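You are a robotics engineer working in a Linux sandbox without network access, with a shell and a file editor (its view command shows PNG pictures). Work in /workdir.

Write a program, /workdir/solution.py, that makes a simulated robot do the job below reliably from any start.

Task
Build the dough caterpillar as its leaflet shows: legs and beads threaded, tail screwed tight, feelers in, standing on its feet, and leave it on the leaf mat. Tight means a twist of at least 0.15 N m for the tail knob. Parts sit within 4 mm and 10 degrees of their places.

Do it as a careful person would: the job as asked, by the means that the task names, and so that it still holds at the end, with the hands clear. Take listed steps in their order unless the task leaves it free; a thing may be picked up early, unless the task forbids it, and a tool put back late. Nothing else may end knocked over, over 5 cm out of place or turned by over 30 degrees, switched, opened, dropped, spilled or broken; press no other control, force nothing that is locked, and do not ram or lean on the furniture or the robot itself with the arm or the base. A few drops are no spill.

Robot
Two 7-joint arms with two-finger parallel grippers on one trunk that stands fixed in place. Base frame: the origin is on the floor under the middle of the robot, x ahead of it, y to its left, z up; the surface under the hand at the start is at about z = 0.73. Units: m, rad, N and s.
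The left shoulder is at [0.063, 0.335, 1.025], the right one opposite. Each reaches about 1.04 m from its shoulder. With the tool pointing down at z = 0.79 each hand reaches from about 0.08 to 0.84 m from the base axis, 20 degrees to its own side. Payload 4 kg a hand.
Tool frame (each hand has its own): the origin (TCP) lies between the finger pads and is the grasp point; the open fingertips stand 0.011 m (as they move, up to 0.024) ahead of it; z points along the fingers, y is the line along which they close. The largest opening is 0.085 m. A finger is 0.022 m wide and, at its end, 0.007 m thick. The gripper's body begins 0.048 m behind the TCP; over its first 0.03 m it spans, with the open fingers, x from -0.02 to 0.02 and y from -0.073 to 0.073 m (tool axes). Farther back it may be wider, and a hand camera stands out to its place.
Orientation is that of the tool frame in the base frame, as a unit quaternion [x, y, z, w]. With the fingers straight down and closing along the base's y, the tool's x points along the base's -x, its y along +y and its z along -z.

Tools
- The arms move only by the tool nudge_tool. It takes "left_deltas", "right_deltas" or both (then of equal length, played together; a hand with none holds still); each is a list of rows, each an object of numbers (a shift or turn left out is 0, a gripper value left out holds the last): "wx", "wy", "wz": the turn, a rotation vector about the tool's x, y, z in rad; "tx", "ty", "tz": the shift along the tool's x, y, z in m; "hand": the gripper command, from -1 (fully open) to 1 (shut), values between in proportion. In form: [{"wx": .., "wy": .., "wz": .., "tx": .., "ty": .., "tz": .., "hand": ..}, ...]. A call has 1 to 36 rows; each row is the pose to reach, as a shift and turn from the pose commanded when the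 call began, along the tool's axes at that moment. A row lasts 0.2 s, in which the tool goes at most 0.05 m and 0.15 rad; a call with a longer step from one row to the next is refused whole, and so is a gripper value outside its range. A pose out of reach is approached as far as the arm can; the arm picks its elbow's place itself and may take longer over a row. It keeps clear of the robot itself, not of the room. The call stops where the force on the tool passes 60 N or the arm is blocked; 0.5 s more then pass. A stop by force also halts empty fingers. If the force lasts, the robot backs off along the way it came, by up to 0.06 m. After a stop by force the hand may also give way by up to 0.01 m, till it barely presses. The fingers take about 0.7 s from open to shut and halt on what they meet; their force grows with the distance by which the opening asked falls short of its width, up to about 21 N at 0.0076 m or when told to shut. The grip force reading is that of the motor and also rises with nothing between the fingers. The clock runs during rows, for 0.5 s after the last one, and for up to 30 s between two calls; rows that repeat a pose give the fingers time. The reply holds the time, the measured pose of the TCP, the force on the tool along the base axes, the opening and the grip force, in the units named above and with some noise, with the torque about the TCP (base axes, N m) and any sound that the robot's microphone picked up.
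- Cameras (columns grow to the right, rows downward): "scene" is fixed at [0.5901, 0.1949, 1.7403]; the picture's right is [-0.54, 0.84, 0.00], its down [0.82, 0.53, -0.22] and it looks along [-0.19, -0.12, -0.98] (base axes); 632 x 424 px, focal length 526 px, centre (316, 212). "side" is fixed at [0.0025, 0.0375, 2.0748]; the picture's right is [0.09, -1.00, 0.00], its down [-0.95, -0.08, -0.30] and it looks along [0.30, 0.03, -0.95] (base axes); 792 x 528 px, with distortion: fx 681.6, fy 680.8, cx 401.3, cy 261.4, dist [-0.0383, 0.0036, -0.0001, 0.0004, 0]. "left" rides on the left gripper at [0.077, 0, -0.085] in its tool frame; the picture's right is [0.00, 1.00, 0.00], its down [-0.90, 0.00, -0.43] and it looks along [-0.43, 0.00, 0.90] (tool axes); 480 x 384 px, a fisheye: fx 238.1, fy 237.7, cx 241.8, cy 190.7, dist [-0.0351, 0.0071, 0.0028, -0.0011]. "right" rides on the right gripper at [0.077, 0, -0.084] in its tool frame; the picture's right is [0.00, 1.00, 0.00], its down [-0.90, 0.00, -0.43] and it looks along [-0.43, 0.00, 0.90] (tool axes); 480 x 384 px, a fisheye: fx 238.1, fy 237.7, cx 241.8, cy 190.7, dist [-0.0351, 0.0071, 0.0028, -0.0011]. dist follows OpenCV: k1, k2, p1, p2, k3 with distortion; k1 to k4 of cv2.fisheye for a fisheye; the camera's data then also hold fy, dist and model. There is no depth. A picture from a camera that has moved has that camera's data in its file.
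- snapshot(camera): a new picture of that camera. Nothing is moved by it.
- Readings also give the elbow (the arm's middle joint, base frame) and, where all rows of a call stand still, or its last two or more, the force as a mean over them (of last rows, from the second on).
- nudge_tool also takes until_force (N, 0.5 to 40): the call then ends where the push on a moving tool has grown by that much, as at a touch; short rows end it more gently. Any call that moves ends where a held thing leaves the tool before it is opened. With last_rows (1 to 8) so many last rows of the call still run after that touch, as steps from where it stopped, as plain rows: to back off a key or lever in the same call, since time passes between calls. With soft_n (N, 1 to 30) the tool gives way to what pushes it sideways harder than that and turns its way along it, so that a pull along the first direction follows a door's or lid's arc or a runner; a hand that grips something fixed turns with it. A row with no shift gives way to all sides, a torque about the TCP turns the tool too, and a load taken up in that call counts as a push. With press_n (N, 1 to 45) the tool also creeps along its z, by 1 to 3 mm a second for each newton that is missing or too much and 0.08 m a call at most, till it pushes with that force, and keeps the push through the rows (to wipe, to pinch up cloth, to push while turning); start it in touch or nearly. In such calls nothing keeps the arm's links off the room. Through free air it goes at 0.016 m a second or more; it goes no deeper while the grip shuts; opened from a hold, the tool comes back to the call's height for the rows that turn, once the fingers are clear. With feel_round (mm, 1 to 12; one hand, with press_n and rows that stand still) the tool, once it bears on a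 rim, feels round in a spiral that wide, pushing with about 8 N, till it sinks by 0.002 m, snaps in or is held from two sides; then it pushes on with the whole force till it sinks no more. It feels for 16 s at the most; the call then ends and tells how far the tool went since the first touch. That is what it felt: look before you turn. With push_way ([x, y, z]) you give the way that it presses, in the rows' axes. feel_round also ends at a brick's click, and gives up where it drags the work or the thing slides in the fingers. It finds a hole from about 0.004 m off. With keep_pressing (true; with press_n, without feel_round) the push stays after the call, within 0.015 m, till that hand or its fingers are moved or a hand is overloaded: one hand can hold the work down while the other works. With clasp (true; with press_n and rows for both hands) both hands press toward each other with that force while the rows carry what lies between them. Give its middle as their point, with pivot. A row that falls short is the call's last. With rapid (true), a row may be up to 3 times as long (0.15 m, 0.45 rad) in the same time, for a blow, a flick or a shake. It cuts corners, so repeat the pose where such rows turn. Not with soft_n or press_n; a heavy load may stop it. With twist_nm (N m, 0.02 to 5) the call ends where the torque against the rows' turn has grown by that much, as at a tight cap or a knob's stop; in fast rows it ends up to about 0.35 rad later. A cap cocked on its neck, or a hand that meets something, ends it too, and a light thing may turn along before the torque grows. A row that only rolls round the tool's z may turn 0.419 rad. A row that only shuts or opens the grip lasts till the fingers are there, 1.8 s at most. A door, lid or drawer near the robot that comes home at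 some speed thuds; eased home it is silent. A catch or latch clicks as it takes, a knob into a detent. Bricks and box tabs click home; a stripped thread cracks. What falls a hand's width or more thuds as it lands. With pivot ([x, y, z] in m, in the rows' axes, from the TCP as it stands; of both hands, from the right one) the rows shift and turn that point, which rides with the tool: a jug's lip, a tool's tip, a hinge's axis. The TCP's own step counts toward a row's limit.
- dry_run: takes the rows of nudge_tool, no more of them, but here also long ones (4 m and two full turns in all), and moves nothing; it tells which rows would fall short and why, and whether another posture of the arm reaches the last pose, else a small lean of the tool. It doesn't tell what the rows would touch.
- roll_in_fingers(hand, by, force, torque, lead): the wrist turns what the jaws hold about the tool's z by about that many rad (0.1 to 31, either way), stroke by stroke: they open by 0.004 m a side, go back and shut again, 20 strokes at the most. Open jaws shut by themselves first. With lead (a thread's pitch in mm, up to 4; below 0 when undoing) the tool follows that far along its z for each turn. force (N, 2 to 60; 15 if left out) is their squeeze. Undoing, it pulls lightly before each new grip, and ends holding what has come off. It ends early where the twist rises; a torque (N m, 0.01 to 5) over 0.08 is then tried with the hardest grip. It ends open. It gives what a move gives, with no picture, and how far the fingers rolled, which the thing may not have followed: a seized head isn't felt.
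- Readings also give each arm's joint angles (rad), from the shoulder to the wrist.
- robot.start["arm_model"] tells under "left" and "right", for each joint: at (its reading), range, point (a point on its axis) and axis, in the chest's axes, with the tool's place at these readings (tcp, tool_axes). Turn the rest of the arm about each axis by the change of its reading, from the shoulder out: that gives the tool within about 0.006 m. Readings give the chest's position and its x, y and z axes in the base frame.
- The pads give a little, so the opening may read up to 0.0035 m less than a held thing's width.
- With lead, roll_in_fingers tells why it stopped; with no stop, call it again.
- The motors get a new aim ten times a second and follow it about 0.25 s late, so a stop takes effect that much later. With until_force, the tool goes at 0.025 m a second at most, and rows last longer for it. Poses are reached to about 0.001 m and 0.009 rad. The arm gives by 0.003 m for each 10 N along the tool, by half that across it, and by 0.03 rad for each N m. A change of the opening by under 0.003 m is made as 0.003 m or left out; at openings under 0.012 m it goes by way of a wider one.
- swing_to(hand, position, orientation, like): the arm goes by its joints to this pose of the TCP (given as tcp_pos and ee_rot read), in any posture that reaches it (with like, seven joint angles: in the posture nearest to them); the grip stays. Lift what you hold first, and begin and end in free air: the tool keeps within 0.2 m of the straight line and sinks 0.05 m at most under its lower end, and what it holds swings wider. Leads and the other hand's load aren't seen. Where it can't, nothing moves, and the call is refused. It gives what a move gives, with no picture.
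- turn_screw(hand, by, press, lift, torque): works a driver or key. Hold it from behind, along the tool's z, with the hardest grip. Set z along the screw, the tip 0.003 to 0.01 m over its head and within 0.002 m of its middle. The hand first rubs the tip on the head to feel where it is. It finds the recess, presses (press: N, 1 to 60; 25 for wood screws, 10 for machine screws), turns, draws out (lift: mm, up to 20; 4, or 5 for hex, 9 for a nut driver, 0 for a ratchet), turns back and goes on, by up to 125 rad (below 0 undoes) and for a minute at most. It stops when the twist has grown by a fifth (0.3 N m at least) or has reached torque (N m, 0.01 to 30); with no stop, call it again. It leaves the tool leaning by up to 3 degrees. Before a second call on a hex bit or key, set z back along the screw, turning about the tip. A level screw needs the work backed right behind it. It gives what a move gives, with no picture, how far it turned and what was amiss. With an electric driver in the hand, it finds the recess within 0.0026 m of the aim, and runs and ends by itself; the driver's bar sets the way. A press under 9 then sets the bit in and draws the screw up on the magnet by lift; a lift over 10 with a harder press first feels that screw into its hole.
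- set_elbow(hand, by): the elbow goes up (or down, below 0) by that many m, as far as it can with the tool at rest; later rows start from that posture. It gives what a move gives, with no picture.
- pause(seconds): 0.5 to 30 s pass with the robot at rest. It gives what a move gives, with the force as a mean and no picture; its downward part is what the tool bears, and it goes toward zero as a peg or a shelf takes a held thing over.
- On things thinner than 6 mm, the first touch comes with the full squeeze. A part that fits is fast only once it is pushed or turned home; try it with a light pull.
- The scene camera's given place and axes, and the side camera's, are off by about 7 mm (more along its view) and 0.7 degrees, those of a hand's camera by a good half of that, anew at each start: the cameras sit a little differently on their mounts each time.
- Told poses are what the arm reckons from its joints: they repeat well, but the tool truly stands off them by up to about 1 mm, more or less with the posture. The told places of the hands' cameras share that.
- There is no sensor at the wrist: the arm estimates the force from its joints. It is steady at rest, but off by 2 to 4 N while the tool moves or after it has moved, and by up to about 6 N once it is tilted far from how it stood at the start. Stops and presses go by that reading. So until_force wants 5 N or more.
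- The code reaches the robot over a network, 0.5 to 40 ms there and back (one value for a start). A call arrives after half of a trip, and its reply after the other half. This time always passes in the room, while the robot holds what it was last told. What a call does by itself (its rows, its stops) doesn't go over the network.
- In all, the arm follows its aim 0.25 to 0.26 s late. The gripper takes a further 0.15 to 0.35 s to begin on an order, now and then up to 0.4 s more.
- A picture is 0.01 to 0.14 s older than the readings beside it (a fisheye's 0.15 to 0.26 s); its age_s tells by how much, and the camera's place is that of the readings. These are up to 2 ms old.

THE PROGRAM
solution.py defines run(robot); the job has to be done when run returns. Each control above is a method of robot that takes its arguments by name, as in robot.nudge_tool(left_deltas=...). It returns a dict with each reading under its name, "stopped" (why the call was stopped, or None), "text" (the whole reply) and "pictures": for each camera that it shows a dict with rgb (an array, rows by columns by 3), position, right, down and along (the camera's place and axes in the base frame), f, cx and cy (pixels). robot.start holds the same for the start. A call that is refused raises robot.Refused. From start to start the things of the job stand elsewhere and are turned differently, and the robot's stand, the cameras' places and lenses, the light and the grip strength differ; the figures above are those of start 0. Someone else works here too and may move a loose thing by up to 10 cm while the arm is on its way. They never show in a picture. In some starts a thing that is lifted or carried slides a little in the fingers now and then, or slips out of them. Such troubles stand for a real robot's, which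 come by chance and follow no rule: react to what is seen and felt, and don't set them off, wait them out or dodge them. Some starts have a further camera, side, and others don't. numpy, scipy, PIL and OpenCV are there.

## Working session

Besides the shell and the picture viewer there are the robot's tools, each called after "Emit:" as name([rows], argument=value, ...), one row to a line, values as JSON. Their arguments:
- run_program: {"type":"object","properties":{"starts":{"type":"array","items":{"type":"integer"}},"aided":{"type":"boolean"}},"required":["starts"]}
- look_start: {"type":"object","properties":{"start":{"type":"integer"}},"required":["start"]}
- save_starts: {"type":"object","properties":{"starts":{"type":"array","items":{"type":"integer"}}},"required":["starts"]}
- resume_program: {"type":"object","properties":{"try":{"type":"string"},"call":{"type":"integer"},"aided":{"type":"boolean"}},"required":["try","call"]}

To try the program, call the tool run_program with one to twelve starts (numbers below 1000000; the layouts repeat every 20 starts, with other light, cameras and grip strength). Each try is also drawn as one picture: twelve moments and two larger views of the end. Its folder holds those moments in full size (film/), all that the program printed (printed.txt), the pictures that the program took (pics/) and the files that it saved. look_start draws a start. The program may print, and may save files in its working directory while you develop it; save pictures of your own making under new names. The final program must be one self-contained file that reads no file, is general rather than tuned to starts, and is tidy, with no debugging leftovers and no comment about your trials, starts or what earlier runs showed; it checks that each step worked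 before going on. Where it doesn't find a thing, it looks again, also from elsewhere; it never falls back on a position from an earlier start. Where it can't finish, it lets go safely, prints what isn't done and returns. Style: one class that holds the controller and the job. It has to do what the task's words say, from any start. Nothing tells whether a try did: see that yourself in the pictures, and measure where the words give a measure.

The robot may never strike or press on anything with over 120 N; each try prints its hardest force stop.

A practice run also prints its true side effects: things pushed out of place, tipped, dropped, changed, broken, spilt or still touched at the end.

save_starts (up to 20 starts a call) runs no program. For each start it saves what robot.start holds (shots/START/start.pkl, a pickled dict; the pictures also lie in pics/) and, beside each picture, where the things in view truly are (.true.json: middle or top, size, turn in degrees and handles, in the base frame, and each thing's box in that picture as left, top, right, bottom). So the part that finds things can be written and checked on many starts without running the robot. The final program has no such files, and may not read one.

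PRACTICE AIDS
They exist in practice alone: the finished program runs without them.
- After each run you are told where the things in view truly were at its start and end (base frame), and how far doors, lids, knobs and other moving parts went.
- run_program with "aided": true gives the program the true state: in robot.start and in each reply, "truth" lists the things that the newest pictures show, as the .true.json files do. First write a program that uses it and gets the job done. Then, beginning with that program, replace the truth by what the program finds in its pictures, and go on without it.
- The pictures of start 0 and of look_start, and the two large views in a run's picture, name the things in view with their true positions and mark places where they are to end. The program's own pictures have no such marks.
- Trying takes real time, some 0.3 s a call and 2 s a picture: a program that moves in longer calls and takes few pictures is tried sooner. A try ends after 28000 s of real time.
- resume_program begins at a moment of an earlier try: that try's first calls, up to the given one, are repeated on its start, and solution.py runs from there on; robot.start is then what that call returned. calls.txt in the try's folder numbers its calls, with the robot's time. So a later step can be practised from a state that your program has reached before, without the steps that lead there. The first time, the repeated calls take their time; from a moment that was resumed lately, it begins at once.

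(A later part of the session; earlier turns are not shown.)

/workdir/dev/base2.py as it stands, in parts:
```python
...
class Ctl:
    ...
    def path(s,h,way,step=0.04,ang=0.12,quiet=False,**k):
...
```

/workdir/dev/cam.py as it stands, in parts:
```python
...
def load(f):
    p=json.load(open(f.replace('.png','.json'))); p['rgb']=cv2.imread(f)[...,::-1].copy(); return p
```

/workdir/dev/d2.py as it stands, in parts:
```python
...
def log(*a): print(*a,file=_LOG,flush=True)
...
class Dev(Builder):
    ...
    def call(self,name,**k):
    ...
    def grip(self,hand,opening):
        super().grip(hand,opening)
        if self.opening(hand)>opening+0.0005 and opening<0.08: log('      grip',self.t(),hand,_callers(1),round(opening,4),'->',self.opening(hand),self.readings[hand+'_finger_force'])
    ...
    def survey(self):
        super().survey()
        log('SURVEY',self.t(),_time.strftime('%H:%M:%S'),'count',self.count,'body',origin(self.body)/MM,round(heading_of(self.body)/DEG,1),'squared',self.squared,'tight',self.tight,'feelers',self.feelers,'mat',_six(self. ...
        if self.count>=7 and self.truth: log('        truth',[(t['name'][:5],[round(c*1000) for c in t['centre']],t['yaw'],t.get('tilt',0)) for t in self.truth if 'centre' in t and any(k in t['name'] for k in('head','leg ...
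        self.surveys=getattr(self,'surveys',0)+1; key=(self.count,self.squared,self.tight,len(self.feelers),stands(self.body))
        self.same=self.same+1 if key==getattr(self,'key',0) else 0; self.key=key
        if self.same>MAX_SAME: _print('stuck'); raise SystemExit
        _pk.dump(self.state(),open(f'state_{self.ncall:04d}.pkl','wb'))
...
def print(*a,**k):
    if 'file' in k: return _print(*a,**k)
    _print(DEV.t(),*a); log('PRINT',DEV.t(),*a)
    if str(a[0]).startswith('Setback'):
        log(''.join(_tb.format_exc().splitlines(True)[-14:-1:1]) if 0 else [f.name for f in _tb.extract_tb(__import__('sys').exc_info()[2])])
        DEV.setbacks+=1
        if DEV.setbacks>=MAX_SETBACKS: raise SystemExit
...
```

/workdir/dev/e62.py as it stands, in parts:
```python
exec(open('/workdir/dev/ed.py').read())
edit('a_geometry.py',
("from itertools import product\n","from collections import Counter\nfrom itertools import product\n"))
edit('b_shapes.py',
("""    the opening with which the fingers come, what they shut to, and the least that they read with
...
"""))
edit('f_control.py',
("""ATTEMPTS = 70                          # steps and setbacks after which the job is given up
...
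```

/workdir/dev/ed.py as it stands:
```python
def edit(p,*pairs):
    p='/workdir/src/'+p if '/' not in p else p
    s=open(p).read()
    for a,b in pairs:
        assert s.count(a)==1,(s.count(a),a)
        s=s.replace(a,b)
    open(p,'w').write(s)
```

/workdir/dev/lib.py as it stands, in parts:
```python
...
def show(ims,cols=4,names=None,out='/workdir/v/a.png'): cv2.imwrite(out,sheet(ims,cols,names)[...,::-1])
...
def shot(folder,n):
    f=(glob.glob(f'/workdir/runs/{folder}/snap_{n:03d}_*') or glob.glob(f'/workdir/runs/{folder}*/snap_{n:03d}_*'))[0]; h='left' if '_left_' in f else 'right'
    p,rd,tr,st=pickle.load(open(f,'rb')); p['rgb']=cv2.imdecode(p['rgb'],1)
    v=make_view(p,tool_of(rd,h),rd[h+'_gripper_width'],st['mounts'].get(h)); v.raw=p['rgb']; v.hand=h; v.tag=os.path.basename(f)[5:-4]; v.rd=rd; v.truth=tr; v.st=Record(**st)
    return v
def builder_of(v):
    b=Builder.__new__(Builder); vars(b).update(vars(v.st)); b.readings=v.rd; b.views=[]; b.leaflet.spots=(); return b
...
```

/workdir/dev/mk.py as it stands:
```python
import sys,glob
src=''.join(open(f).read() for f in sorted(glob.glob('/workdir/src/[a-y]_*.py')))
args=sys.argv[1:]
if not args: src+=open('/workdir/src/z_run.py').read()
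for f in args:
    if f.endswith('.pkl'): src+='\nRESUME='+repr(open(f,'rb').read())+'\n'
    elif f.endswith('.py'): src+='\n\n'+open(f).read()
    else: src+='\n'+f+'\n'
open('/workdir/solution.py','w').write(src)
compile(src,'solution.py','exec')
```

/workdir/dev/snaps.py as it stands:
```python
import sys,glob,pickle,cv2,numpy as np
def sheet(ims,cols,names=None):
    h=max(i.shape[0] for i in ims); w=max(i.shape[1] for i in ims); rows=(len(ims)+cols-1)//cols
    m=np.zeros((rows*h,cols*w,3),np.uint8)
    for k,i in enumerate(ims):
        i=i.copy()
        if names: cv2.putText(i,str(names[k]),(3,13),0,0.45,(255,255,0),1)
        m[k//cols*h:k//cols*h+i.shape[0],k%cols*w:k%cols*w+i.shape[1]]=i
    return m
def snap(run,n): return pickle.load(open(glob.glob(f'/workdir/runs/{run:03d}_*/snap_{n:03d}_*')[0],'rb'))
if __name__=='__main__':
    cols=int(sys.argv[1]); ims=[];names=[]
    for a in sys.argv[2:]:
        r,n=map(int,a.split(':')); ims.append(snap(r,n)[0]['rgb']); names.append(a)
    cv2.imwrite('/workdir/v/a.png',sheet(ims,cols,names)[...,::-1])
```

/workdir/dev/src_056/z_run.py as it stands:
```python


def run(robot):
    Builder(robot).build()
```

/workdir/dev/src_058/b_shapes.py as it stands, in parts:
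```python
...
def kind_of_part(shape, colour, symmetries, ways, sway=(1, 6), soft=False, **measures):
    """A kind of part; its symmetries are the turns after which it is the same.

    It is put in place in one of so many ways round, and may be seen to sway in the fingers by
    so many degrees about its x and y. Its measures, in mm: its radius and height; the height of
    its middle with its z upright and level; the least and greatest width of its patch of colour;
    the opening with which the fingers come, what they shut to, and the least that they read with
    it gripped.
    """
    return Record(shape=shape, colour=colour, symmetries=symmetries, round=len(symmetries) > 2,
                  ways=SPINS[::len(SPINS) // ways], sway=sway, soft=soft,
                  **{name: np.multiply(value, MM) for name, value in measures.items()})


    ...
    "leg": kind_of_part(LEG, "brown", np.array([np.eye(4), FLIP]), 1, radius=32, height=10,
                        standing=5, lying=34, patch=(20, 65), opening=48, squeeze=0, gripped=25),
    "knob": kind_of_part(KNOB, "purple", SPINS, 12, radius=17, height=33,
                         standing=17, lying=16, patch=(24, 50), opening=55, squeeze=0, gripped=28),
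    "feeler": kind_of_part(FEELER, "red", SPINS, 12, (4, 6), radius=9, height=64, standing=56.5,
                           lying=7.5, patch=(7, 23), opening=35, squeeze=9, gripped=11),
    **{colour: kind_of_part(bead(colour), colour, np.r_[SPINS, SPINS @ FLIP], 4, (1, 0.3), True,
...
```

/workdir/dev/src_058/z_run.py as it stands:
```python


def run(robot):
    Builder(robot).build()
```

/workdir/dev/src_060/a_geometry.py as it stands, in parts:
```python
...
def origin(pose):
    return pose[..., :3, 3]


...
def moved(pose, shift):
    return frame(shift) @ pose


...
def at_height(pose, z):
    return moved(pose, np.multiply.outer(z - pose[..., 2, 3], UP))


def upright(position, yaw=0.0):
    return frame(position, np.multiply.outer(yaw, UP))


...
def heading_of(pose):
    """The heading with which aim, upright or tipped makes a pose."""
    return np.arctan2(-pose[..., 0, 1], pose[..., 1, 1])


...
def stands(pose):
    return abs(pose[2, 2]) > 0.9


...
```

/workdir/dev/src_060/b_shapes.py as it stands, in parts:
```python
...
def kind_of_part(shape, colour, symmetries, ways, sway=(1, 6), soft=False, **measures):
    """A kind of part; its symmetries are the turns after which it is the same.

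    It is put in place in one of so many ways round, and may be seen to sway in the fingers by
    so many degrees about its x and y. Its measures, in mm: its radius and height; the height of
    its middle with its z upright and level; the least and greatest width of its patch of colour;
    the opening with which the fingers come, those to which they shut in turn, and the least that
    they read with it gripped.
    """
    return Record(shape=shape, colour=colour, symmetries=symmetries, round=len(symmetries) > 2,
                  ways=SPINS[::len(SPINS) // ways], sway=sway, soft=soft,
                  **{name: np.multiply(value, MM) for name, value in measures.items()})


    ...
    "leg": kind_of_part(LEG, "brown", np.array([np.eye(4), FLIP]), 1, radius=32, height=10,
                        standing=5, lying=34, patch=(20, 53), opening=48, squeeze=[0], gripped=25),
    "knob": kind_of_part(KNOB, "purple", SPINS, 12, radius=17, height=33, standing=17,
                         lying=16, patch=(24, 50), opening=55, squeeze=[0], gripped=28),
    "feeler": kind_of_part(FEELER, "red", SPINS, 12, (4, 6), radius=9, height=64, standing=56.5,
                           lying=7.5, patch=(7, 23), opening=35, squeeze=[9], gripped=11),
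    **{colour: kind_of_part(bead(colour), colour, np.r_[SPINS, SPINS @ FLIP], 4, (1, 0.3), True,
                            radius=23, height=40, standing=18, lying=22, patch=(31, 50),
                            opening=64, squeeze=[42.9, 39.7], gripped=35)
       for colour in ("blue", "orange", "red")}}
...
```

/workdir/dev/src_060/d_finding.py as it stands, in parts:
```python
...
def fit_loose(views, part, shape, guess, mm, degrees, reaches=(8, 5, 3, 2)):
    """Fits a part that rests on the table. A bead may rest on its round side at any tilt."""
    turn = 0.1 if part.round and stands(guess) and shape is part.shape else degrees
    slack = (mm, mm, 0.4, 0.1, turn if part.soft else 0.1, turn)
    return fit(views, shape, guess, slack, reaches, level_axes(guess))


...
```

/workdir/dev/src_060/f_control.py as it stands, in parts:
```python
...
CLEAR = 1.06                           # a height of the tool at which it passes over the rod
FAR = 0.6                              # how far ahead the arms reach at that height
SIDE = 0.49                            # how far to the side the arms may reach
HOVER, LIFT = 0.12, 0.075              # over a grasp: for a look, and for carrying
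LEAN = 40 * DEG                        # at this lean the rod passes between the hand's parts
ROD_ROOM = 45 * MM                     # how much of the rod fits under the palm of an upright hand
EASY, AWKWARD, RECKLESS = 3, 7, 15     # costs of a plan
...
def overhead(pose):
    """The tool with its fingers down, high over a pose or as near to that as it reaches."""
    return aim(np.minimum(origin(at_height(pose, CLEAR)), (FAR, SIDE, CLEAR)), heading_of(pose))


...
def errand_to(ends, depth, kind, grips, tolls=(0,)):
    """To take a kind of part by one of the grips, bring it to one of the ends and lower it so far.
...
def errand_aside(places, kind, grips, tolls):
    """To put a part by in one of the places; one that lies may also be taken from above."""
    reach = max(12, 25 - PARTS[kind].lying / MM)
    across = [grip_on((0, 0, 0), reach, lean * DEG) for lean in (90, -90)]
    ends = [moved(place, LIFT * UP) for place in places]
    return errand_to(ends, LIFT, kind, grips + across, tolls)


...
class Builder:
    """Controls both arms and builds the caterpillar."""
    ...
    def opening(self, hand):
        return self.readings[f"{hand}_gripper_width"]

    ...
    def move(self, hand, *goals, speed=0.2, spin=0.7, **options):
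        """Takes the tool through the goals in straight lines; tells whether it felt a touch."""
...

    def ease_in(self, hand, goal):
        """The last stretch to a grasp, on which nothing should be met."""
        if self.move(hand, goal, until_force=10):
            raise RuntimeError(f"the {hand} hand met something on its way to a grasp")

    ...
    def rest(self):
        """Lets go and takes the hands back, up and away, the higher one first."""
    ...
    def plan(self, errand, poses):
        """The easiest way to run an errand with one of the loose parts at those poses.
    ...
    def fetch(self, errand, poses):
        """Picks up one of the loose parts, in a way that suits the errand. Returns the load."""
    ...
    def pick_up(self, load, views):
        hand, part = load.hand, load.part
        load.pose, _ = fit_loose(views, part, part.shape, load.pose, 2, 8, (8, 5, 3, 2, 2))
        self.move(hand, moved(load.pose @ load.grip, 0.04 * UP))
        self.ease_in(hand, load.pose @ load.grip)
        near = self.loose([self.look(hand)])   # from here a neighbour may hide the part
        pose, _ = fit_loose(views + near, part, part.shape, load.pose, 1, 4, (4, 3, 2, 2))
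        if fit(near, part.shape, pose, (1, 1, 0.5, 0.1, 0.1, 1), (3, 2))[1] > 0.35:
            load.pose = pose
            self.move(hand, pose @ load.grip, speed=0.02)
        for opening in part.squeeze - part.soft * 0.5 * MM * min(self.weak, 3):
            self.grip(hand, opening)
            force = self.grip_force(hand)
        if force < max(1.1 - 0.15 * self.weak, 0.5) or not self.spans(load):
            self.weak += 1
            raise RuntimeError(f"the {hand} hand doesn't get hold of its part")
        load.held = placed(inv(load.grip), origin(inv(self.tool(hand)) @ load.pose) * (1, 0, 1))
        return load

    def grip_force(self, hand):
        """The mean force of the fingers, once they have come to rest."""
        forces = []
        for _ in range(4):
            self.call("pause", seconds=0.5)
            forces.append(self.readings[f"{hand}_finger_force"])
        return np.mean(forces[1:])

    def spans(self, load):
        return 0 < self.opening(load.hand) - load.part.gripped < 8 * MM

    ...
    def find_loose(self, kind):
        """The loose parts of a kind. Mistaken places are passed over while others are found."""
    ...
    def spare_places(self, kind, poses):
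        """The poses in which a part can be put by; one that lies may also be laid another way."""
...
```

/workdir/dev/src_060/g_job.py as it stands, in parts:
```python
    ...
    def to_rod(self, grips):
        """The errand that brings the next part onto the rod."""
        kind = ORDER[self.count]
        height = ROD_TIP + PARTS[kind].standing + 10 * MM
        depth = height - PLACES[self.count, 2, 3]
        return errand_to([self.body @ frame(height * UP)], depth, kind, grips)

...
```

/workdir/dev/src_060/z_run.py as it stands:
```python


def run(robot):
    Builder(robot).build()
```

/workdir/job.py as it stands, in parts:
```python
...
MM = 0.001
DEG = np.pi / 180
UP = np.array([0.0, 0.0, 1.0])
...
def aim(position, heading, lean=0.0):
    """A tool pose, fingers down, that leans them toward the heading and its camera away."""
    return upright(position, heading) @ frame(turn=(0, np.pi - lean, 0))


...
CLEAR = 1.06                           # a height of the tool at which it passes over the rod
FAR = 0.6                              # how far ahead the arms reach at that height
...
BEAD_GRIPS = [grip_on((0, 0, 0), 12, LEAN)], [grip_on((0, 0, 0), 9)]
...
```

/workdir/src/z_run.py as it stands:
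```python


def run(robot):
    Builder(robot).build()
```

Emit:
run_program(starts=[41,64], aided=true)

```text
start 41: the program ran to its end; ended at 393 s after 296 calls; force stops 0; side effects: grub blue1 broken; picture: runs/061_start41/film.png
truly, at the start (base frame, m): leaf mat top [0.535, 0.04, 0.732], turned -90.0 degrees; caterpillar head middle [0.506, 0.079, 0.864], turned 24.0 degrees; leg piece middle [0.355, 0.091, 0.735], turned -37.0 degrees; dough bead middle [0.316, 0.009, 0.748], turned 88.0 degrees; dough bead middle [0.558, 0.318, 0.748], turned 84.0 degrees; leg piece middle [0.346, -0.2, 0.735], turned 35.0 degrees; dough bead middle [0.377, -0.03, 0.748], turned 90.0 degrees; dough bead middle [0.331, 0.192, 0.748], turned 122.0 degrees; leg piece middle [0.451, 0.362, 0.735], turned 134.0 degrees; dough bead middle [0.376, -0.114, 0.748], turned 100.0 degrees; feeler middle [0.624, 0.358, 0.765], turned 108.0 degrees; feeler middle [0.638, 0.312, 0.765], turned 108.0 degrees; tail knob middle [0.605, -0.236, 0.747], turned -98.0 degrees; door lever middle [0.088, 0.522, 1.021], turned to -0.0 degrees (shut 0.0, open 40.0); feeler block middle [0.631, 0.335, 0.741], turned -72.0 degrees; dough caterpillar leaflet middle [0.763, 0.049, 0.863], turned -92.0 degrees
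truly, at the end (base frame, m): leaf mat top [0.535, 0.04, 0.732], turned -90.0 degrees; caterpillar head middle [0.506, 0.079, 0.864], turned 24.0 degrees; leg piece middle [0.355, 0.091, 0.735], turned -37.0 degrees; dough bead middle [0.406, 0.04, 0.748], turned 86.0 degrees; dough bead middle [0.558, 0.319, 0.748], turned 75.0 degrees; leg piece middle [0.346, -0.2, 0.735], turned 35.0 degrees; dough bead middle [0.369, -0.027, 0.748], turned 88.0 degrees; dough bead middle [0.321, 0.191, 0.748], turned 122.0 degrees; leg piece middle [0.451, 0.362, 0.735], turned 134.0 degrees; dough bead middle [0.376, -0.114, 0.748], turned 105.0 degrees; feeler middle [0.624, 0.358, 0.765], turned 108.0 degrees; feeler middle [0.638, 0.312, 0.765], turned 108.0 degrees; tail knob middle [0.605, -0.236, 0.747], turned -98.0 degrees; feeler block middle [0.631, 0.335, 0.741], turned -72.0 degrees; heart middle [0.467, -0.383, 0.739], turned -80.0 degrees; door lever middle [0.088, 0.522, 1.021], turned to -0.0 degrees (shut 0.0, open 40.0)
truly, parts that move: door lever turns from 0 (shut) to 40 (open) degrees: -0 at the start, -0 to -0 on the way, -0 at the end

start 64: the program ran to its end; ended at 388 s after 296 calls; force stops 0; side effects: grub orange2 broken; picture: runs/061_start64/film.png
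truly, at the start (base frame, m): leaf mat top [0.535, 0.04, 0.732], turned -90.0 degrees; caterpillar head middle [0.561, 0.043, 0.864], turned 21.0 degrees; leg piece middle [0.339, 0.095, 0.735], turned -24.0 degrees; dough bead middle [0.372, -0.007, 0.748], turned 96.0 degrees; dough bead middle [0.489, 0.296, 0.748], turned 128.0 degrees; leg piece middle [0.392, -0.221, 0.735], turned 44.0 degrees; dough bead middle [0.306, -0.021, 0.748], turned 83.0 degrees; dough bead middle [0.333, 0.174, 0.748], turned 92.0 degrees; leg piece middle [0.375, 0.337, 0.735], turned 165.0 degrees; dough bead middle [0.47, -0.227, 0.748], turned 90.0 degrees; feeler middle [0.624, 0.34, 0.765], turned 88.0 degrees; feeler middle [0.622, 0.292, 0.765], turned 88.0 degrees; tail knob middle [0.569, -0.213, 0.747], turned -55.0 degrees; feeler block middle [0.623, 0.316, 0.741], turned -92.0 degrees; door lever middle [0.088, 0.522, 1.021], turned to -0.0 degrees (shut 0.0, open 40.0); dough caterpillar leaflet middle [0.757, -0.057, 0.863], turned -94.0 degrees
truly, at the end (base frame, m): leaf mat top [0.535, 0.04, 0.732], turned -90.0 degrees; caterpillar head middle [0.561, 0.043, 0.864], turned 21.0 degrees; leg piece middle [0.339, 0.095, 0.735], turned -24.0 degrees; dough bead middle [0.365, -0.014, 0.748], turned 92.0 degrees; dough bead middle [0.49, 0.306, 0.748], turned 124.0 degrees; leg piece middle [0.392, -0.221, 0.735], turned 44.0 degrees; dough bead middle [0.314, -0.02, 0.748], turned 75.0 degrees; dough bead middle [0.326, 0.181, 0.748], turned 91.0 degrees; leg piece middle [0.375, 0.337, 0.735], turned 165.0 degrees; dough bead middle [0.472, -0.226, 0.748], turned 87.0 degrees; feeler middle [0.624, 0.34, 0.765], turned 88.0 degrees; feeler middle [0.622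, 0.292, 0.765], turned 88.0 degrees; tail knob middle [0.569, -0.213, 0.747], turned -55.0 degrees; feeler block middle [0.623, 0.316, 0.741], turned -92.0 degrees; dough caterpillar leaflet middle [0.757, -0.057, 0.863], turned -94.0 degrees; heart middle [0.467, -0.383, 0.739], turned -80.0 degrees
truly, parts that move: door lever turns from 0 (shut) to 40 (open) degrees: -0 at the start, -0 to -0 on the way, -0 at the end
```

```bash
cd /workdir; for d in runs/061_*; do echo $d; grep -h '##\|stopped\|SOUND' $d/log.txt | cut -c1-200; done
```

```text
runs/061_start41
## pose shift [-0.3  0.   0.4 -0.   0.   0. ]
## blue lean 40 ask 38.7 free 38.4 down 39.1/3.7 F [0.1 0.4 6.7] rest 39.1/2.7 lifted 39.1/2.1 [ 0.2  0.   0.8 -0.1  0.8 -0. ]
## pose shift [0.7 0.1 0.4 0.  0.  0. ]
## blue lean 40 ask 40.2 free 39.9 down 40.7/2.3 F [-1.9  0.   4.6] rest 40.7/1.6 lifted 40.3/1.5 [ 0.4 -0.   1.1 -0.1  0.8 -0. ]
## pose shift [ 0.9  0.2  0.5 -0.   0.  -0. ]
## blue lean 40 ask 39.7 free 39.5 down 40.3/2.7 F [ 0.8 -1.4  3.2] rest 39.9/2.1 lifted 39.9/2.0 [-0.   0.  -0.   0.1  0.   0. ]
## pose shift [-0.3  0.   0.4 -0.   0.  -0. ]
## blue lean 40 ask 38.7 free 39.1 down 38.4/6.1 F [1.5 0.7 1.4] rest 38.8/1.0 lifted 38.8/0.9 [ 0.3  0.   1.   0.2 -0.4  0. ]
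## pose shift [ 1.   0.7  0.5 -0.  -0.  -0. ]
## blue lean 40 ask 40.2 free 40.7 down 41.0/0.5 F [-1.7  0.6  2.6] rest 41.0/0.5 lifted 41.0/0.6 [ 0.3  0.3  0.3 -0.   0.8  0. ]
## pose shift [ 0.4  0.4  0.   0.  -0.  -0. ]
## blue lean 40 ask 39.7 free 39.9 down 39.9/0.3 F [0.2 0.6 0.9] rest 39.9/0.2 lifted 39.9/0.5 [0.3 0.2 0.1 0.1 0.4 0. ]
## pose shift [ 0.1 -0.1  0.5 -0.   0.  -0. ]
## orange lean 0 ask 38.7 free 39.1 down 39.9/3.4 F [-0.6 -1.3  4.6] rest 39.1/1.8 lifted 39.1/1.5 [ 0.   0.   1.6  0.  -0.4  0. ]
## pose shift [-0.1 -0.3  0.2  0.   0.  -0. ]
## orange lean 0 ask 40.2 free 39.9 down 40.7/2.2 F [-1.8  0.3  4.9] rest 40.3/1.4 lifted 40.3/1.1 [-0.1 -0.  -0.  -0.   0.  -0. ]
## pose shift [ 0.   0.2  0.2  0.   0.  -0. ]
## orange lean 0 ask 39.7 free 39.1 down 39.9/2.4 F [-0.7  1.1  2.5] rest 39.9/1.3 lifted 39.5/1.2 [-0.  -0.  -0.   0.1 -0.1 -0. ]
## pose shift [-0.4 -0.   0.4  0.   0.  -0. ]
## orange lean 40 ask 38.7 free 39.1 down 39.5/2.3 F [-0.5 -0.7  4.3] rest 37.6/3.3 lifted 37.6/2.8 [ 0.   0.   0.1  0.1 -0.1 -0. ]
## pose shift [-0.2 -0.4 -0.1  0.   0.  -0. ]
## orange lean 40 ask 40.2 free 40.3 down 40.7/2.1 F [ 2.6 -0.3  2.3] rest 40.7/0.7 lifted 40.7/1.0 [ 0.  -0.   0.2 -0.1 -0.2 -0. ]
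## pose shift [-0.  -0.7  0.1  0.   0.  -0. ]
## orange lean 40 ask 39.7 free 39.5 down 40.3/2.0 F [1.7 0.6 4.7] rest 39.9/1.1 lifted 39.9/1.2 [-0.  -0.  -0.1 -0.  -0.  -0. ]
## pose shift [-0.4 -0.   0.5 -0.   0.  -0. ]
## red lean 40 ask 38.7 free 38.8 down 39.9/2.8 F [-1.1  1.1  5.3] rest 39.5/2.5 lifted 39.5/2.2 [ 0.3 -0.1  0.8  0.1 -0.8 -0. ]
## pose shift [ 0.9 -0.2  0.5 -0.   0.  -0. ]
## red lean 40 ask 40.2 free 40.3 down 41.0/2.4 F [1.2 0.  3.8] rest 41.0/2.0 lifted 40.7/1.5 [ 0.  -0.   0.1 -0.1 -0.   0. ]
## pose shift [ 0.8 -0.8  0.4 -0.   0.   0. ]
## red lean 40 ask 39.7 free 39.5 down 40.3/2.7 F [-1.  -0.4  2.5] rest 40.3/1.8 lifted 40.3/2.1 [ 0.4 -0.1  0.4 -0.1  0.   0. ]
runs/061_start64
## pose shift [-0.2 -0.3  0.5 -0.  -0.  -0. ]
## blue lean 40 ask 38.7 free 38.4 down 39.1/3.6 F [1.4 0.8 4.9] rest 39.1/3.0 lifted 39.1/2.1 [0.3 0.  1.3 0.1 0.4 0. ]
## pose shift [ 0.7  0.1  0.3  0.  -0.   0. ]
## blue lean 40 ask 40.2 free 40.0 down 40.3/2.2 F [1.4 0.2 4.7] rest 40.3/1.2 lifted 40.3/1.7 [-0. -0. -0. -0.  0. -0.]
## pose shift [ 1.  -1.3  0.4  0.  -0.   0. ]
## blue lean 40 ask 39.7 free 39.1 down 40.3/4.0 F [1.6 0.  4.5] rest 40.0/2.7 lifted 40.0/1.7 [-0.  0. -0. -0.  0.  0.]
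## pose shift [-0.2  0.4  0.3 -0.   0.  -0. ]
## blue lean 40 ask 38.7 free 38.7 down 39.7/2.7 F [ 1.  -1.3  5.7] rest 39.7/2.4 lifted 39.7/2.5 [ 0.3  0.   0.9 -0.1  0.4 -0. ]
## pose shift [ 1.   2.   0.7 -0.  -0.   0. ]
## blue lean 40 ask 40.2 free 40.3 down 41.2/2.7 F [0.6 0.  2.3] rest 40.9/1.3 lifted 40.9/1.4 [ 0.4  0.1  0.5 -0.1  0.4  0. ]
## pose shift [ 0.7  1.4  0.3 -0.  -0.  -0. ]
## blue lean 40 ask 39.7 free 39.7 down 40.3/3.0 F [-0.9 -1.1  1.6] rest 40.3/1.8 lifted 40.3/1.5 [-0.  -0.  -0.  -0.1  0.  -0. ]
## pose shift [ 0.1 -0.1  0.8 -0.   0.  -0. ]
## orange lean 0 ask 38.7 free 39.1 down 39.1/2.9 F [0.5 1.1 2.9] rest 39.1/0.8 lifted 39.1/0.6 [ 0.1  0.   0.1 -0.2  0.1  0. ]
## pose shift [ 0.  -0.4  0.  -0.   0.  -0. ]
## orange lean 0 ask 40.2 free 40.0 down 40.3/1.6 F [1.  0.8 2.4] rest 40.3/0.6 lifted 40.3/0.4 [-0.1  0.  -0.1  0.  -0.1  0. ]
## pose shift [-0.  -0.5  0.  -0.   0.   0. ]
## orange lean 0 ask 39.7 free 40.3 down 40.3/0.6 F [0.6 0.  1.9] rest 40.3/0.4 lifted 40.3/0.4 [-0.1  0.  -0.1 -0.2  0.   0. ]
## pose shift [-0.1 -0.1  0.1  0.   0.   0. ]
## orange lean 40 ask 38.7 free 39.1 down 39.7/3.5 F [ 1.2 -1.1  4.8] rest 39.7/2.5 lifted 39.7/2.1 [ 0.3  0.3  0.9  0.  -0.8 -0. ]
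## pose shift [ 0.7 -0.1  0.5  0.   0.  -0. ]
## orange lean 40 ask 40.2 free 40.3 down 41.2/1.8 F [ 0.2 -0.7  4.9] rest 40.9/1.6 lifted 40.9/0.9 [ 0.4  0.1  0.9 -0.   0.4 -0. ]
## pose shift [ 0.8 -0.1  0.4  0.   0.  -0. ]
## orange lean 40 ask 39.7 free 40.0 down 40.3/2.6 F [ 0.7 -0.8  4.2] rest 40.3/2.0 lifted 40.3/1.2 [-0.   0.  -0.  -0.1  0.   0. ]
## pose shift [-0.2 -0.2  0.3  0.   0.   0. ]
## red lean 40 ask 38.7 free 39.1 down 39.7/3.3 F [-2.3 -0.5  4.4] rest 39.7/2.0 lifted 39.7/1.7 [ 0.3 -0.1  0.4 -0.1 -0.8  0. ]
## pose shift [ 1.  -0.1  0.6  0.   0.  -0. ]
## red lean 40 ask 40.2 free 40.3 down 40.9/1.4 F [ 1.6 -0.4  3.1] rest 40.9/1.0 lifted 40.9/1.0 [ 0.4 -0.2 -0.6  0.  -0.8  0. ]
## pose shift [ 0.6  0.6  0.3  0.   0.  -0. ]
## red lean 40 ask 39.7 free 39.7 down 40.3/2.2 F [ 1.  -0.9  4.3] rest 40.0/1.3 lifted 40.0/1.9 [ 0.4 -0.   0.3 -0.   0.  -0. ]
```

```bash
cd /workdir; stat -c '%y %n' runs/060_*/printed.txt runs/060_*/solution.py runs/061_*/printed.txt runs/061_*/solution.py | cut -c12-19,36- ; uptime; ps aux --sort=-%cpu | head -4 | cut -c1-150; cat > dev/x61.py <<'EOF'
def run(robot):
    global DEV
    class D(Dev):
        def pick_up(self,load,views):
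            hand,part=load.hand,load.part
            load.pose,_=fit_loose(views,part,part.shape,load.pose,2,8,(8,5,3,2,2))
            grasp=load.pose@load.grip
            self.move(hand,moved(grasp,0.03*UP))
            rd=lambda:f"{self.opening(hand)*1000:.1f}/{self.readings[hand+'_finger_force']}"
            self.k+=1
            for A,d in ((38,1.3),(38,1.45),(38,1.0),(38,1.3),(38,(1.7,2.2,2.7)[self.k%3]),(38,0)):
                Builder.grip(self,hand,A*MM); s=rd()
                if d: Builder.grip(self,hand,(A+d)*MM); s+=' then '+rd()
                self.move(hand,grasp,speed=0.02); s+=' down '+rd()
                self.call('pause',seconds=1.0); s+=' rest '+rd()
                log('##',part.colour,A,d,s)
                Builder.grip(self,hand,0.056); self.move(hand,moved(grasp,0.03*UP))
            raise KeyError
    DEV=b=D(robot); b.setbacks=0; b.truth=None; b.k=0
    b.survey(); n=0
    for kind in ('blue','orange','red'):
        for pose in b.find_loose(kind):
            if pose[1,3]<-0.33 or n>=3: continue
            n+=1
            try: b.fetch(errand_to([moved(pose,LIFT*UP)],LIFT,kind,BEAD_GRIPS[n==3]),[pose])
            except KeyError: pass
            except RuntimeError as e: log('## ERR',e)
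            b.rest()
EOF
python3 dev/mk.py dev/d2.py dev/x61.py
```

```text
17:17:56 runs/060_start68/printed.txt
17:18:52 runs/060_start69/printed.txt
17:12:58 runs/060_start70/printed.txt
16:58:48 runs/060_start71/printed.txt
17:09:56 runs/060_start72/printed.txt
17:13:30 runs/060_start73/printed.txt
16:31:09 runs/060_start68/solution.py
16:30:43 runs/060_start69/solution.py
16:30:44 runs/060_start70/solution.py
16:30:43 runs/060_start71/solution.py
16:31:07 runs/060_start72/solution.py
16:30:44 runs/060_start73/solution.py
17:39:02 runs/061_start41/printed.txt
17:39:03 runs/061_start64/printed.txt
17:39:01 runs/061_start41/solution.py
17:39:03 runs/061_start64/solution.py
 17:51:05 up 20:53,  0 users,  load average: 0.02, 0.15, 0.18
USER       PID %CPU %MEM    VSZ   RSS TTY      STAT START   TIME COMMAND
root     10410  0.5  0.0      0     0 ?        I    12:09   2:02 [kdamond.0]
root         1  0.3  0.3  67360 15272 ?        S<Ll Dec26   4:59 /process_api --firecracker-init --addr 0.0.0.0:2024 --max-ws-buffer-size 32768 --bloc
```

Emit:
run_program(starts=[41,64], aided=true)

```text
start 41: the program ran to its end; ended at 236 s after 152 calls; force stops 0; side effects: none; picture: runs/062_start41/film.png
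truly, at the start (base frame, m): leaf mat top [0.535, 0.04, 0.732], turned -90.0 degrees; caterpillar head middle [0.506, 0.079, 0.864], turned 24.0 degrees; leg piece middle [0.355, 0.091, 0.735], turned -37.0 degrees; dough bead middle [0.316, 0.009, 0.748], turned 88.0 degrees; dough bead middle [0.558, 0.318, 0.748], turned 84.0 degrees; leg piece middle [0.346, -0.2, 0.735], turned 35.0 degrees; dough bead middle [0.377, -0.03, 0.748], turned 90.0 degrees; dough bead middle [0.331, 0.192, 0.748], turned 122.0 degrees; leg piece middle [0.451, 0.362, 0.735], turned 134.0 degrees; dough bead middle [0.376, -0.114, 0.748], turned 100.0 degrees; feeler middle [0.624, 0.358, 0.765], turned 108.0 degrees; feeler middle [0.638, 0.312, 0.765], turned 108.0 degrees; tail knob middle [0.605, -0.236, 0.747], turned -98.0 degrees; door lever middle [0.088, 0.522, 1.021], turned to -0.0 degrees (shut 0.0, open 40.0); feeler block middle [0.631, 0.335, 0.741], turned -72.0 degrees; dough caterpillar leaflet middle [0.763, 0.049, 0.863], turned -92.0 degrees
truly, at the end (base frame, m): leaf mat top [0.535, 0.04, 0.732], turned -90.0 degrees; caterpillar head middle [0.506, 0.079, 0.864], turned 24.0 degrees; leg piece middle [0.355, 0.091, 0.735], turned -37.0 degrees; dough bead middle [0.34, 0.009, 0.748], turned 90.0 degrees; dough bead middle [0.557, 0.317, 0.748], turned 75.0 degrees; leg piece middle [0.346, -0.2, 0.735], turned 35.0 degrees; dough bead middle [0.377, -0.03, 0.748], turned 90.0 degrees; dough bead middle [0.307, 0.191, 0.748], turned 120.0 degrees; leg piece middle [0.451, 0.362, 0.735], turned 134.0 degrees; dough bead middle [0.376, -0.114, 0.748], turned 100.0 degrees; feeler middle [0.624, 0.358, 0.765], turned 108.0 degrees; feeler middle [0.638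, 0.312, 0.765], turned 108.0 degrees; tail knob middle [0.605, -0.236, 0.747], turned -98.0 degrees; feeler block middle [0.631, 0.335, 0.741], turned -72.0 degrees; heart middle [0.467, -0.383, 0.739], turned -80.0 degrees; door lever middle [0.088, 0.522, 1.021], turned to -0.0 degrees (shut 0.0, open 40.0)
truly, parts that move: door lever turns from 0 (shut) to 40 (open) degrees: -0 at the start, -0 to -0 on the way, -0 at the end

start 64: the program ran to its end; ended at 215 s after 149 calls; force stops 0; side effects: none; picture: runs/062_start64/film.png
truly, at the start (base frame, m): leaf mat top [0.535, 0.04, 0.732], turned -90.0 degrees; caterpillar head middle [0.561, 0.043, 0.864], turned 21.0 degrees; leg piece middle [0.339, 0.095, 0.735], turned -24.0 degrees; dough bead middle [0.372, -0.007, 0.748], turned 96.0 degrees; dough bead middle [0.489, 0.296, 0.748], turned 128.0 degrees; leg piece middle [0.392, -0.221, 0.735], turned 44.0 degrees; dough bead middle [0.306, -0.021, 0.748], turned 83.0 degrees; dough bead middle [0.333, 0.174, 0.748], turned 92.0 degrees; leg piece middle [0.375, 0.337, 0.735], turned 165.0 degrees; dough bead middle [0.47, -0.227, 0.748], turned 90.0 degrees; feeler middle [0.624, 0.34, 0.765], turned 88.0 degrees; feeler middle [0.622, 0.292, 0.765], turned 88.0 degrees; tail knob middle [0.569, -0.213, 0.747], turned -55.0 degrees; feeler block middle [0.623, 0.316, 0.741], turned -92.0 degrees; door lever middle [0.088, 0.522, 1.021], turned to -0.0 degrees (shut 0.0, open 40.0); dough caterpillar leaflet middle [0.757, -0.057, 0.863], turned -94.0 degrees
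truly, at the end (base frame, m): leaf mat top [0.535, 0.04, 0.732], turned -90.0 degrees; caterpillar head middle [0.561, 0.043, 0.864], turned 21.0 degrees; leg piece middle [0.339, 0.095, 0.735], turned -24.0 degrees; dough bead middle [0.36, -0.028, 0.748], turned 90.0 degrees; dough bead middle [0.489, 0.296, 0.748], turned 128.0 degrees; leg piece middle [0.392, -0.221, 0.735], turned 44.0 degrees; dough bead middle [0.306, -0.021, 0.748], turned 83.0 degrees; dough bead middle [0.321, 0.195, 0.748], turned 91.0 degrees; leg piece middle [0.375, 0.337, 0.735], turned 165.0 degrees; dough bead middle [0.468, -0.228, 0.748], turned 75.0 degrees; feeler middle [0.624, 0.34, 0.765], turned 88.0 degrees; feeler middle [0.622, 0.292, 0.765], turned 88.0 degrees; tail knob middle [0.569, -0.213, 0.747], turned -55.0 degrees; feeler block middle [0.623, 0.316, 0.741], turned -92.0 degrees; dough caterpillar leaflet middle [0.757, -0.057, 0.863], turned -94.0 degrees; heart middle [0.467, -0.383, 0.739], turned -80.0 degrees
truly, parts that move: door lever turns from 0 (shut) to 40 (open) degrees: -0 at the start, -0 to -0 on the way, -0 at the end
```

```bash
cd /workdir; for d in runs/062_*; do echo $d; grep -h '##\|stopped\|SOUND' $d/log.txt | cut -c1-200; done
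```

```text
runs/062_start41
## blue 38 1.3 38.4/0.1 then 38.4/0.0 down 39.5/3.5 rest 39.1/3.5
## blue 38 1.45 38.0/0.1 then 38.0/0.1 down 39.1/3.1 rest 39.1/2.9
## blue 38 1.0 38.0/0.0 then 38.0/0.0 down 38.8/3.9 rest 38.8/3.0
## blue 38 1.3 37.6/0.0 then 37.6/0.0 down 38.8/3.9 rest 38.8/2.2
## blue 38 2.2 38.4/0.0 then 41.0/0.2 down 40.7/0.3 rest 40.7/0.6
## blue 38 0 38.4/0.1 down 36.9/1.7 rest 36.9/1.2
## blue 38 1.3 38.4/0.1 then 38.4/0.1 down 39.1/3.7 rest 39.1/2.9
## blue 38 1.45 38.0/0.0 then 38.0/0.2 down 39.1/3.7 rest 39.1/2.7
## blue 38 1.0 38.0/0.1 then 38.0/0.0 down 39.1/4.0 rest 38.8/3.6
## blue 38 1.3 37.6/0.0 then 37.6/0.0 down 39.1/4.9 rest 38.4/1.3
## blue 38 2.7 38.4/0.0 then 41.0/0.1 down 41.0/0.0 rest 41.0/0.1
## blue 38 0 38.4/0.0 down 38.4/0.4 rest 38.4/0.6
## orange 38 1.3 38.4/0.1 then 38.4/0.1 down 39.1/2.6 rest 38.8/1.8
## orange 38 1.45 38.0/0.0 then 38.0/0.1 down 38.8/3.1 rest 38.4/2.0
## orange 38 1.0 38.4/0.2 then 38.4/0.0 down 39.1/2.3 rest 39.1/1.5
## orange 38 1.3 38.0/0.0 then 38.0/0.1 down 38.8/3.3 rest 38.8/2.5
## orange 38 1.7 38.4/0.2 then 38.4/0.0 down 39.5/3.3 rest 39.1/2.3
## orange 38 0 38.0/0.1 down 38.8/3.2 rest 38.8/2.6
runs/062_start64
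## blue 38 1.3 38.4/0.1 then 38.4/0.1 down 39.1/3.2 rest 39.1/3.3
## blue 38 1.45 38.1/0.1 then 38.1/0.1 down 39.1/4.1 rest 38.7/3.6
## blue 38 1.0 37.5/0.1 then 37.5/0.0 down 38.7/3.6 rest 38.7/3.4
## blue 38 1.3 37.5/0.1 then 37.5/0.0 down 38.7/4.7 rest 38.4/1.9
## blue 38 2.2 38.1/0.1 then 41.2/0.1 down 39.1/1.0 rest 39.1/0.6
## blue 38 0 38.1/0.0 down 38.4/2.1 rest 38.1/0.3
## blue 38 1.3 38.1/0.0 then 38.1/0.0 down 38.7/3.5 rest 39.1/3.6
## blue 38 1.45 38.1/0.1 then 38.1/0.1 down 38.7/3.8 rest 38.7/3.0
## blue 38 1.0 37.5/0.1 then 37.5/0.0 down 38.4/4.4 rest 38.7/3.6
## blue 38 1.3 38.4/0.1 then 38.4/0.0 down 39.1/3.1 rest 39.1/1.4
## blue 38 2.7 38.1/0.0 then 40.9/0.0 down 40.9/0.6 rest 40.9/0.4
## blue 38 0 38.1/0.1 down 38.1/1.4 rest 38.1/0.2
## orange 38 1.3 38.4/0.1 then 38.4/0.1 down 43.1/1.8 rest 40.0/1.9
## orange 38 1.45 38.1/0.1 then 38.1/0.0 down 38.7/4.1 rest 39.1/3.2
## orange 38 1.0 37.5/0.0 then 37.5/0.0 down 38.7/3.2 rest 38.7/3.4
## orange 38 1.3 38.4/0.0 then 38.4/0.2 down 39.7/4.1 rest 39.7/2.4
## orange 38 1.7 38.1/0.1 then 38.1/0.1 down 38.7/2.5 rest 38.7/2.3
## orange 38 0 37.5/0.0 down 38.4/3.7 rest 38.4/2.6
```

```bash
cd /workdir; cat > dev/e63.py <<'EOF'
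exec(open('/workdir/dev/ed.py').read())
edit('b_shapes.py',
("""    the opening with which the fingers come, those to which they shut in turn, and the least that
    they read with it gripped.""","""    the opening with which the fingers come, what they shut to, and the least that they read with
    it gripped."""),
("opening=48, squeeze=[0]","opening=48, squeeze=0"),
("opening=55, squeeze=[0]","opening=55, squeeze=0"),
("squeeze=[9]","squeeze=9"),
("squeeze=[42.9, 39.7]","squeeze=39.6"))
edit('f_control.py',
("""ROD_ROOM = 45""","""SLACK = 1.6 * MM                       # a change of the opening so small that the fingers stay put
ROD_ROOM = 45"""),
("""    def ease_in(self, hand, goal):
        \"\"\"The last stretch to a grasp, on which nothing should be met.\"\"\"
        if self.move(hand, goal, until_force=10):
""","""    def ease_in(self, hand, goal, force=10):
        \"\"\"The last stretch to a grasp, on which nothing firm should be met.\"\"\"
        if self.move(hand, goal, until_force=force):
"""),
("""        for opening in part.squeeze - part.soft * 0.5 * MM * min(self.weak, 3):
            self.grip(hand, opening)
            force = self.grip_force(hand)
        if force < max(1.1 - 0.15 * self.weak, 0.5) or not self.spans(load):
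""","""        close = self.ease_over if part.soft and stands(load.pose) else self.grip
        close(hand, part.squeeze - part.soft * 0.5 * MM * min(self.weak, 3))
        if self.grip_force(hand) < max(0.9 - 0.1 * self.weak, 0.5) or not self.spans(load):
"""),
("""    def grip_force(self, hand):
""","""    def ease_over(self, hand, opening):
        \"\"\"Takes a bead without shutting on it: the fingers are set above it and slid down over it.

        Jaws that are held a millimetre wider than asked press hard enough to crush dough. Asking
        for a little more than they stand at leaves them room to give.
        \"\"\"
        grasp = self.aims[hand]
        self.move(hand, moved(grasp, 0.03 * UP), speed=0.06)
        self.grip(hand, opening)
        self.grip(hand, opening + SLACK)
        self.ease_in(hand, grasp, 14)

    def grip_force(self, hand):
"""))
EOF
python3 dev/e63.py; python3 dev/mk.py; awk 'length>100{print FILENAME":"FNR": "length}' src/*.py
cat > dev/t73.py <<'EOF'
exec(open('dev/lib.py').read())
ims=[]
for s in (68,71,69,72):
  for cam in ('scene',):
    f=f'runs/060_start{s}/pics/000_{cam}'; j=json.load(open(f+'.json')); im=cv2.imread(f+'.png')[...,::-1].copy()
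    R=np.column_stack([j['right'],j['down'],j['along']]); C=np.array(j['position'])
    im=cv2.resize((255*(im/255.)**0.7).astype('u1'),None,fx=1.1,fy=1.1)
    def pr(P):
        l=(np.array(P)-C)@R; return (1.1*(l[:2]/l[2]*j['f']+[j['cx'],j['cy']])).astype(int)
    for y,c in ((0.5,(255,0,0)),(0.55,(0,255,0)),(0.6,(0,0,255)),(0.65,(255,255,0))):
        for x in np.arange(-0.3,1.0,0.05): cv2.circle(im,tuple(map(int,pr((x,y,0)))),1,c,-1)
    for y in (0.46,0.48,0.5):
        for x in np.arange(0.3,0.9,0.1): cv2.circle(im,tuple(map(int,pr((x,y,0.73)))),1,(255,0,255),-1)
    ims.append(im)
show(ims,2)
EOF
python3 dev/t73.py; ls runs/060_start71/pics | tail -12
```

```text
569_left.json
569_left.png
571_right.json
571_right.png
573_left.json
573_left.png
575_right.json
575_right.png
577_left.json
577_left.png
579_right.json
579_right.png
```

View /workdir/v/a.png

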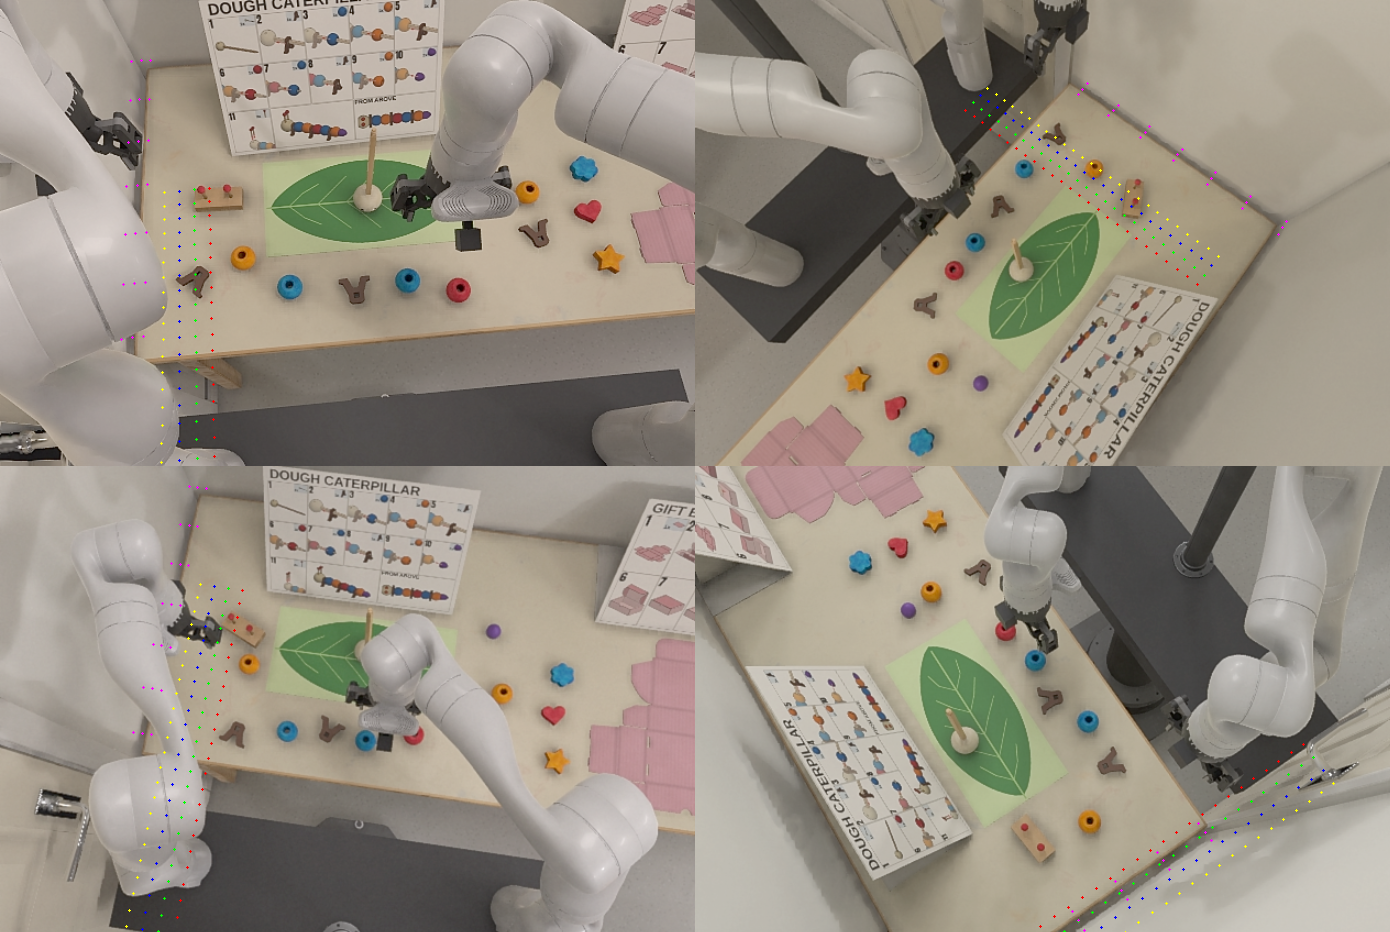

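```bash
cd /workdir; cat > dev/t74.py <<'EOF'
exec(open('dev/lib.py').read())
folder=sys.argv[2]
fs=[f for f in sorted(glob.glob(f'runs/{folder}/snap_*survey*'))]
for f,g in zip(fs,fs[1:]):
    n=int(os.path.basename(f)[5:8])
    if '_left_' in f and int(os.path.basename(g)[5:8])==n+1:
        v=shot(folder,n)
        if v.st.count==7 and v.st.squared is not None and abs(heading_of(v.st.body))>1: break
b=builder_of(v); b.views=[v,shot(folder,n+1)]; b.tried=[]
lim=float(sys.argv[1])
job.overhead=lambda pose: aim(np.minimum(origin(at_height(pose, CLEAR)), (FAR, lim, CLEAR)), heading_of(pose))
grips=BEAD_GRIPS[0]+BEAD_GRIPS[1]
for x,y in ((0.518,0.45),(0.40,0.45),(0.33,0.44),(0.66,0.44),(0.45,0.41)):
    poses=[upright((x,y,0.748))]; e=b.to_rod(grips); l=b.plan(e,poses)
    places=b.spare_places('orange',poses)[:1]; a=b.plan(errand_aside(places,'orange',grips,[0]),poses)
    d=lambda p:f"{p.hand} {p.cost:.1f} h {heading_of(p.pose@p.grip)/DEG:.0f} lean {np.arccos(-(p.pose@p.grip)[2,2])/DEG:.0f}"
    print(lim,x,y,d(l),'| aside',d(a),flush=True)
EOF
export OMP_NUM_THREADS=1; (timeout 100 python3 dev/t74.py 0.49 058_start56 > v/o1.txt 2>&1 & timeout 100 python3 dev/t74.py 0.39 058_start56 > v/o2.txt 2>&1; wait); cat v/o1.txt v/o2.txt
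```

```text
0.49 0.518 0.45 left 12.9 h 120 lean 40 | aside left 179.9 h 120 lean 40
0.49 0.4 0.45 left 18.7 h 60 lean 40 | aside left 212.2 h 60 lean 40
0.49 0.33 0.44 left 9.0 h 90 lean 40 | aside left 196.9 h 90 lean 40
0.49 0.66 0.44 left 18.0 h 120 lean 40 | aside left 186.8 h 90 lean 40
0.49 0.45 0.41 left 2.5 h 90 lean 40 | aside left 155.7 h 180 lean 0
0.39 0.518 0.45 left 4.7 h 120 lean 40 | aside left 171.1 h 120 lean 40
0.39 0.4 0.45 left 10.4 h 60 lean 40 | aside left 203.8 h 60 lean 40
0.39 0.33 0.44 left 4.0 h 90 lean 40 | aside left 191.8 h 90 lean 40
0.39 0.66 0.44 left 7.8 h 120 lean 40 | aside left 172.5 h 90 lean 40
0.39 0.45 0.41 left 2.5 h 90 lean 40 | aside left 153.9 h 180 lean 0
```

```bash
cd /workdir; cat > dev/e64.py <<'EOF'
exec(open('/workdir/dev/ed.py').read())
edit('f_control.py',
("""FAR = 0.6                              # how far ahead the arms reach at that height
SIDE = 0.49                            # how far to the side the arms may reach
""","""SIDE = 0.49                            # how far to the side any part of an arm may go
FAR = (0.6, SIDE - 0.1, CLEAR)         # how far ahead and aside the tool goes at that height
"""),
("(FAR, SIDE, CLEAR)), heading_of(pose))","FAR), heading_of(pose))"),
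("if self.move(hand, goal, until_force=force):","if self.move(hand, goal, speed=0.018, until_force=force):"))
EOF
python3 dev/e64.py; python3 dev/mk.py; awk 'length>100{print FILENAME":"FNR": "length}' src/*.py; grep -n "FAR\b" solution.py; python3 -c "
import solution as s, numpy as np
print(s.origin(s.overhead(s.aim(np.array([[0.5,0.45,0.76],[0.7,0.1,0.8]]),np.array([0.,1.])))), s.PARTS['blue'].squeeze)"; cp -r src dev/src_063; cp solution.py dev/final_063.txt
```

```text
755:FAR = (0.6, SIDE - 0.1, CLEAR)         # how far ahead and aside the tool goes at that height
785:    return aim(np.minimum(origin(at_height(pose, CLEAR)), FAR), heading_of(pose))
[[0.5  0.39 1.06]
 [0.6  0.1  1.06]] 0.0396
```

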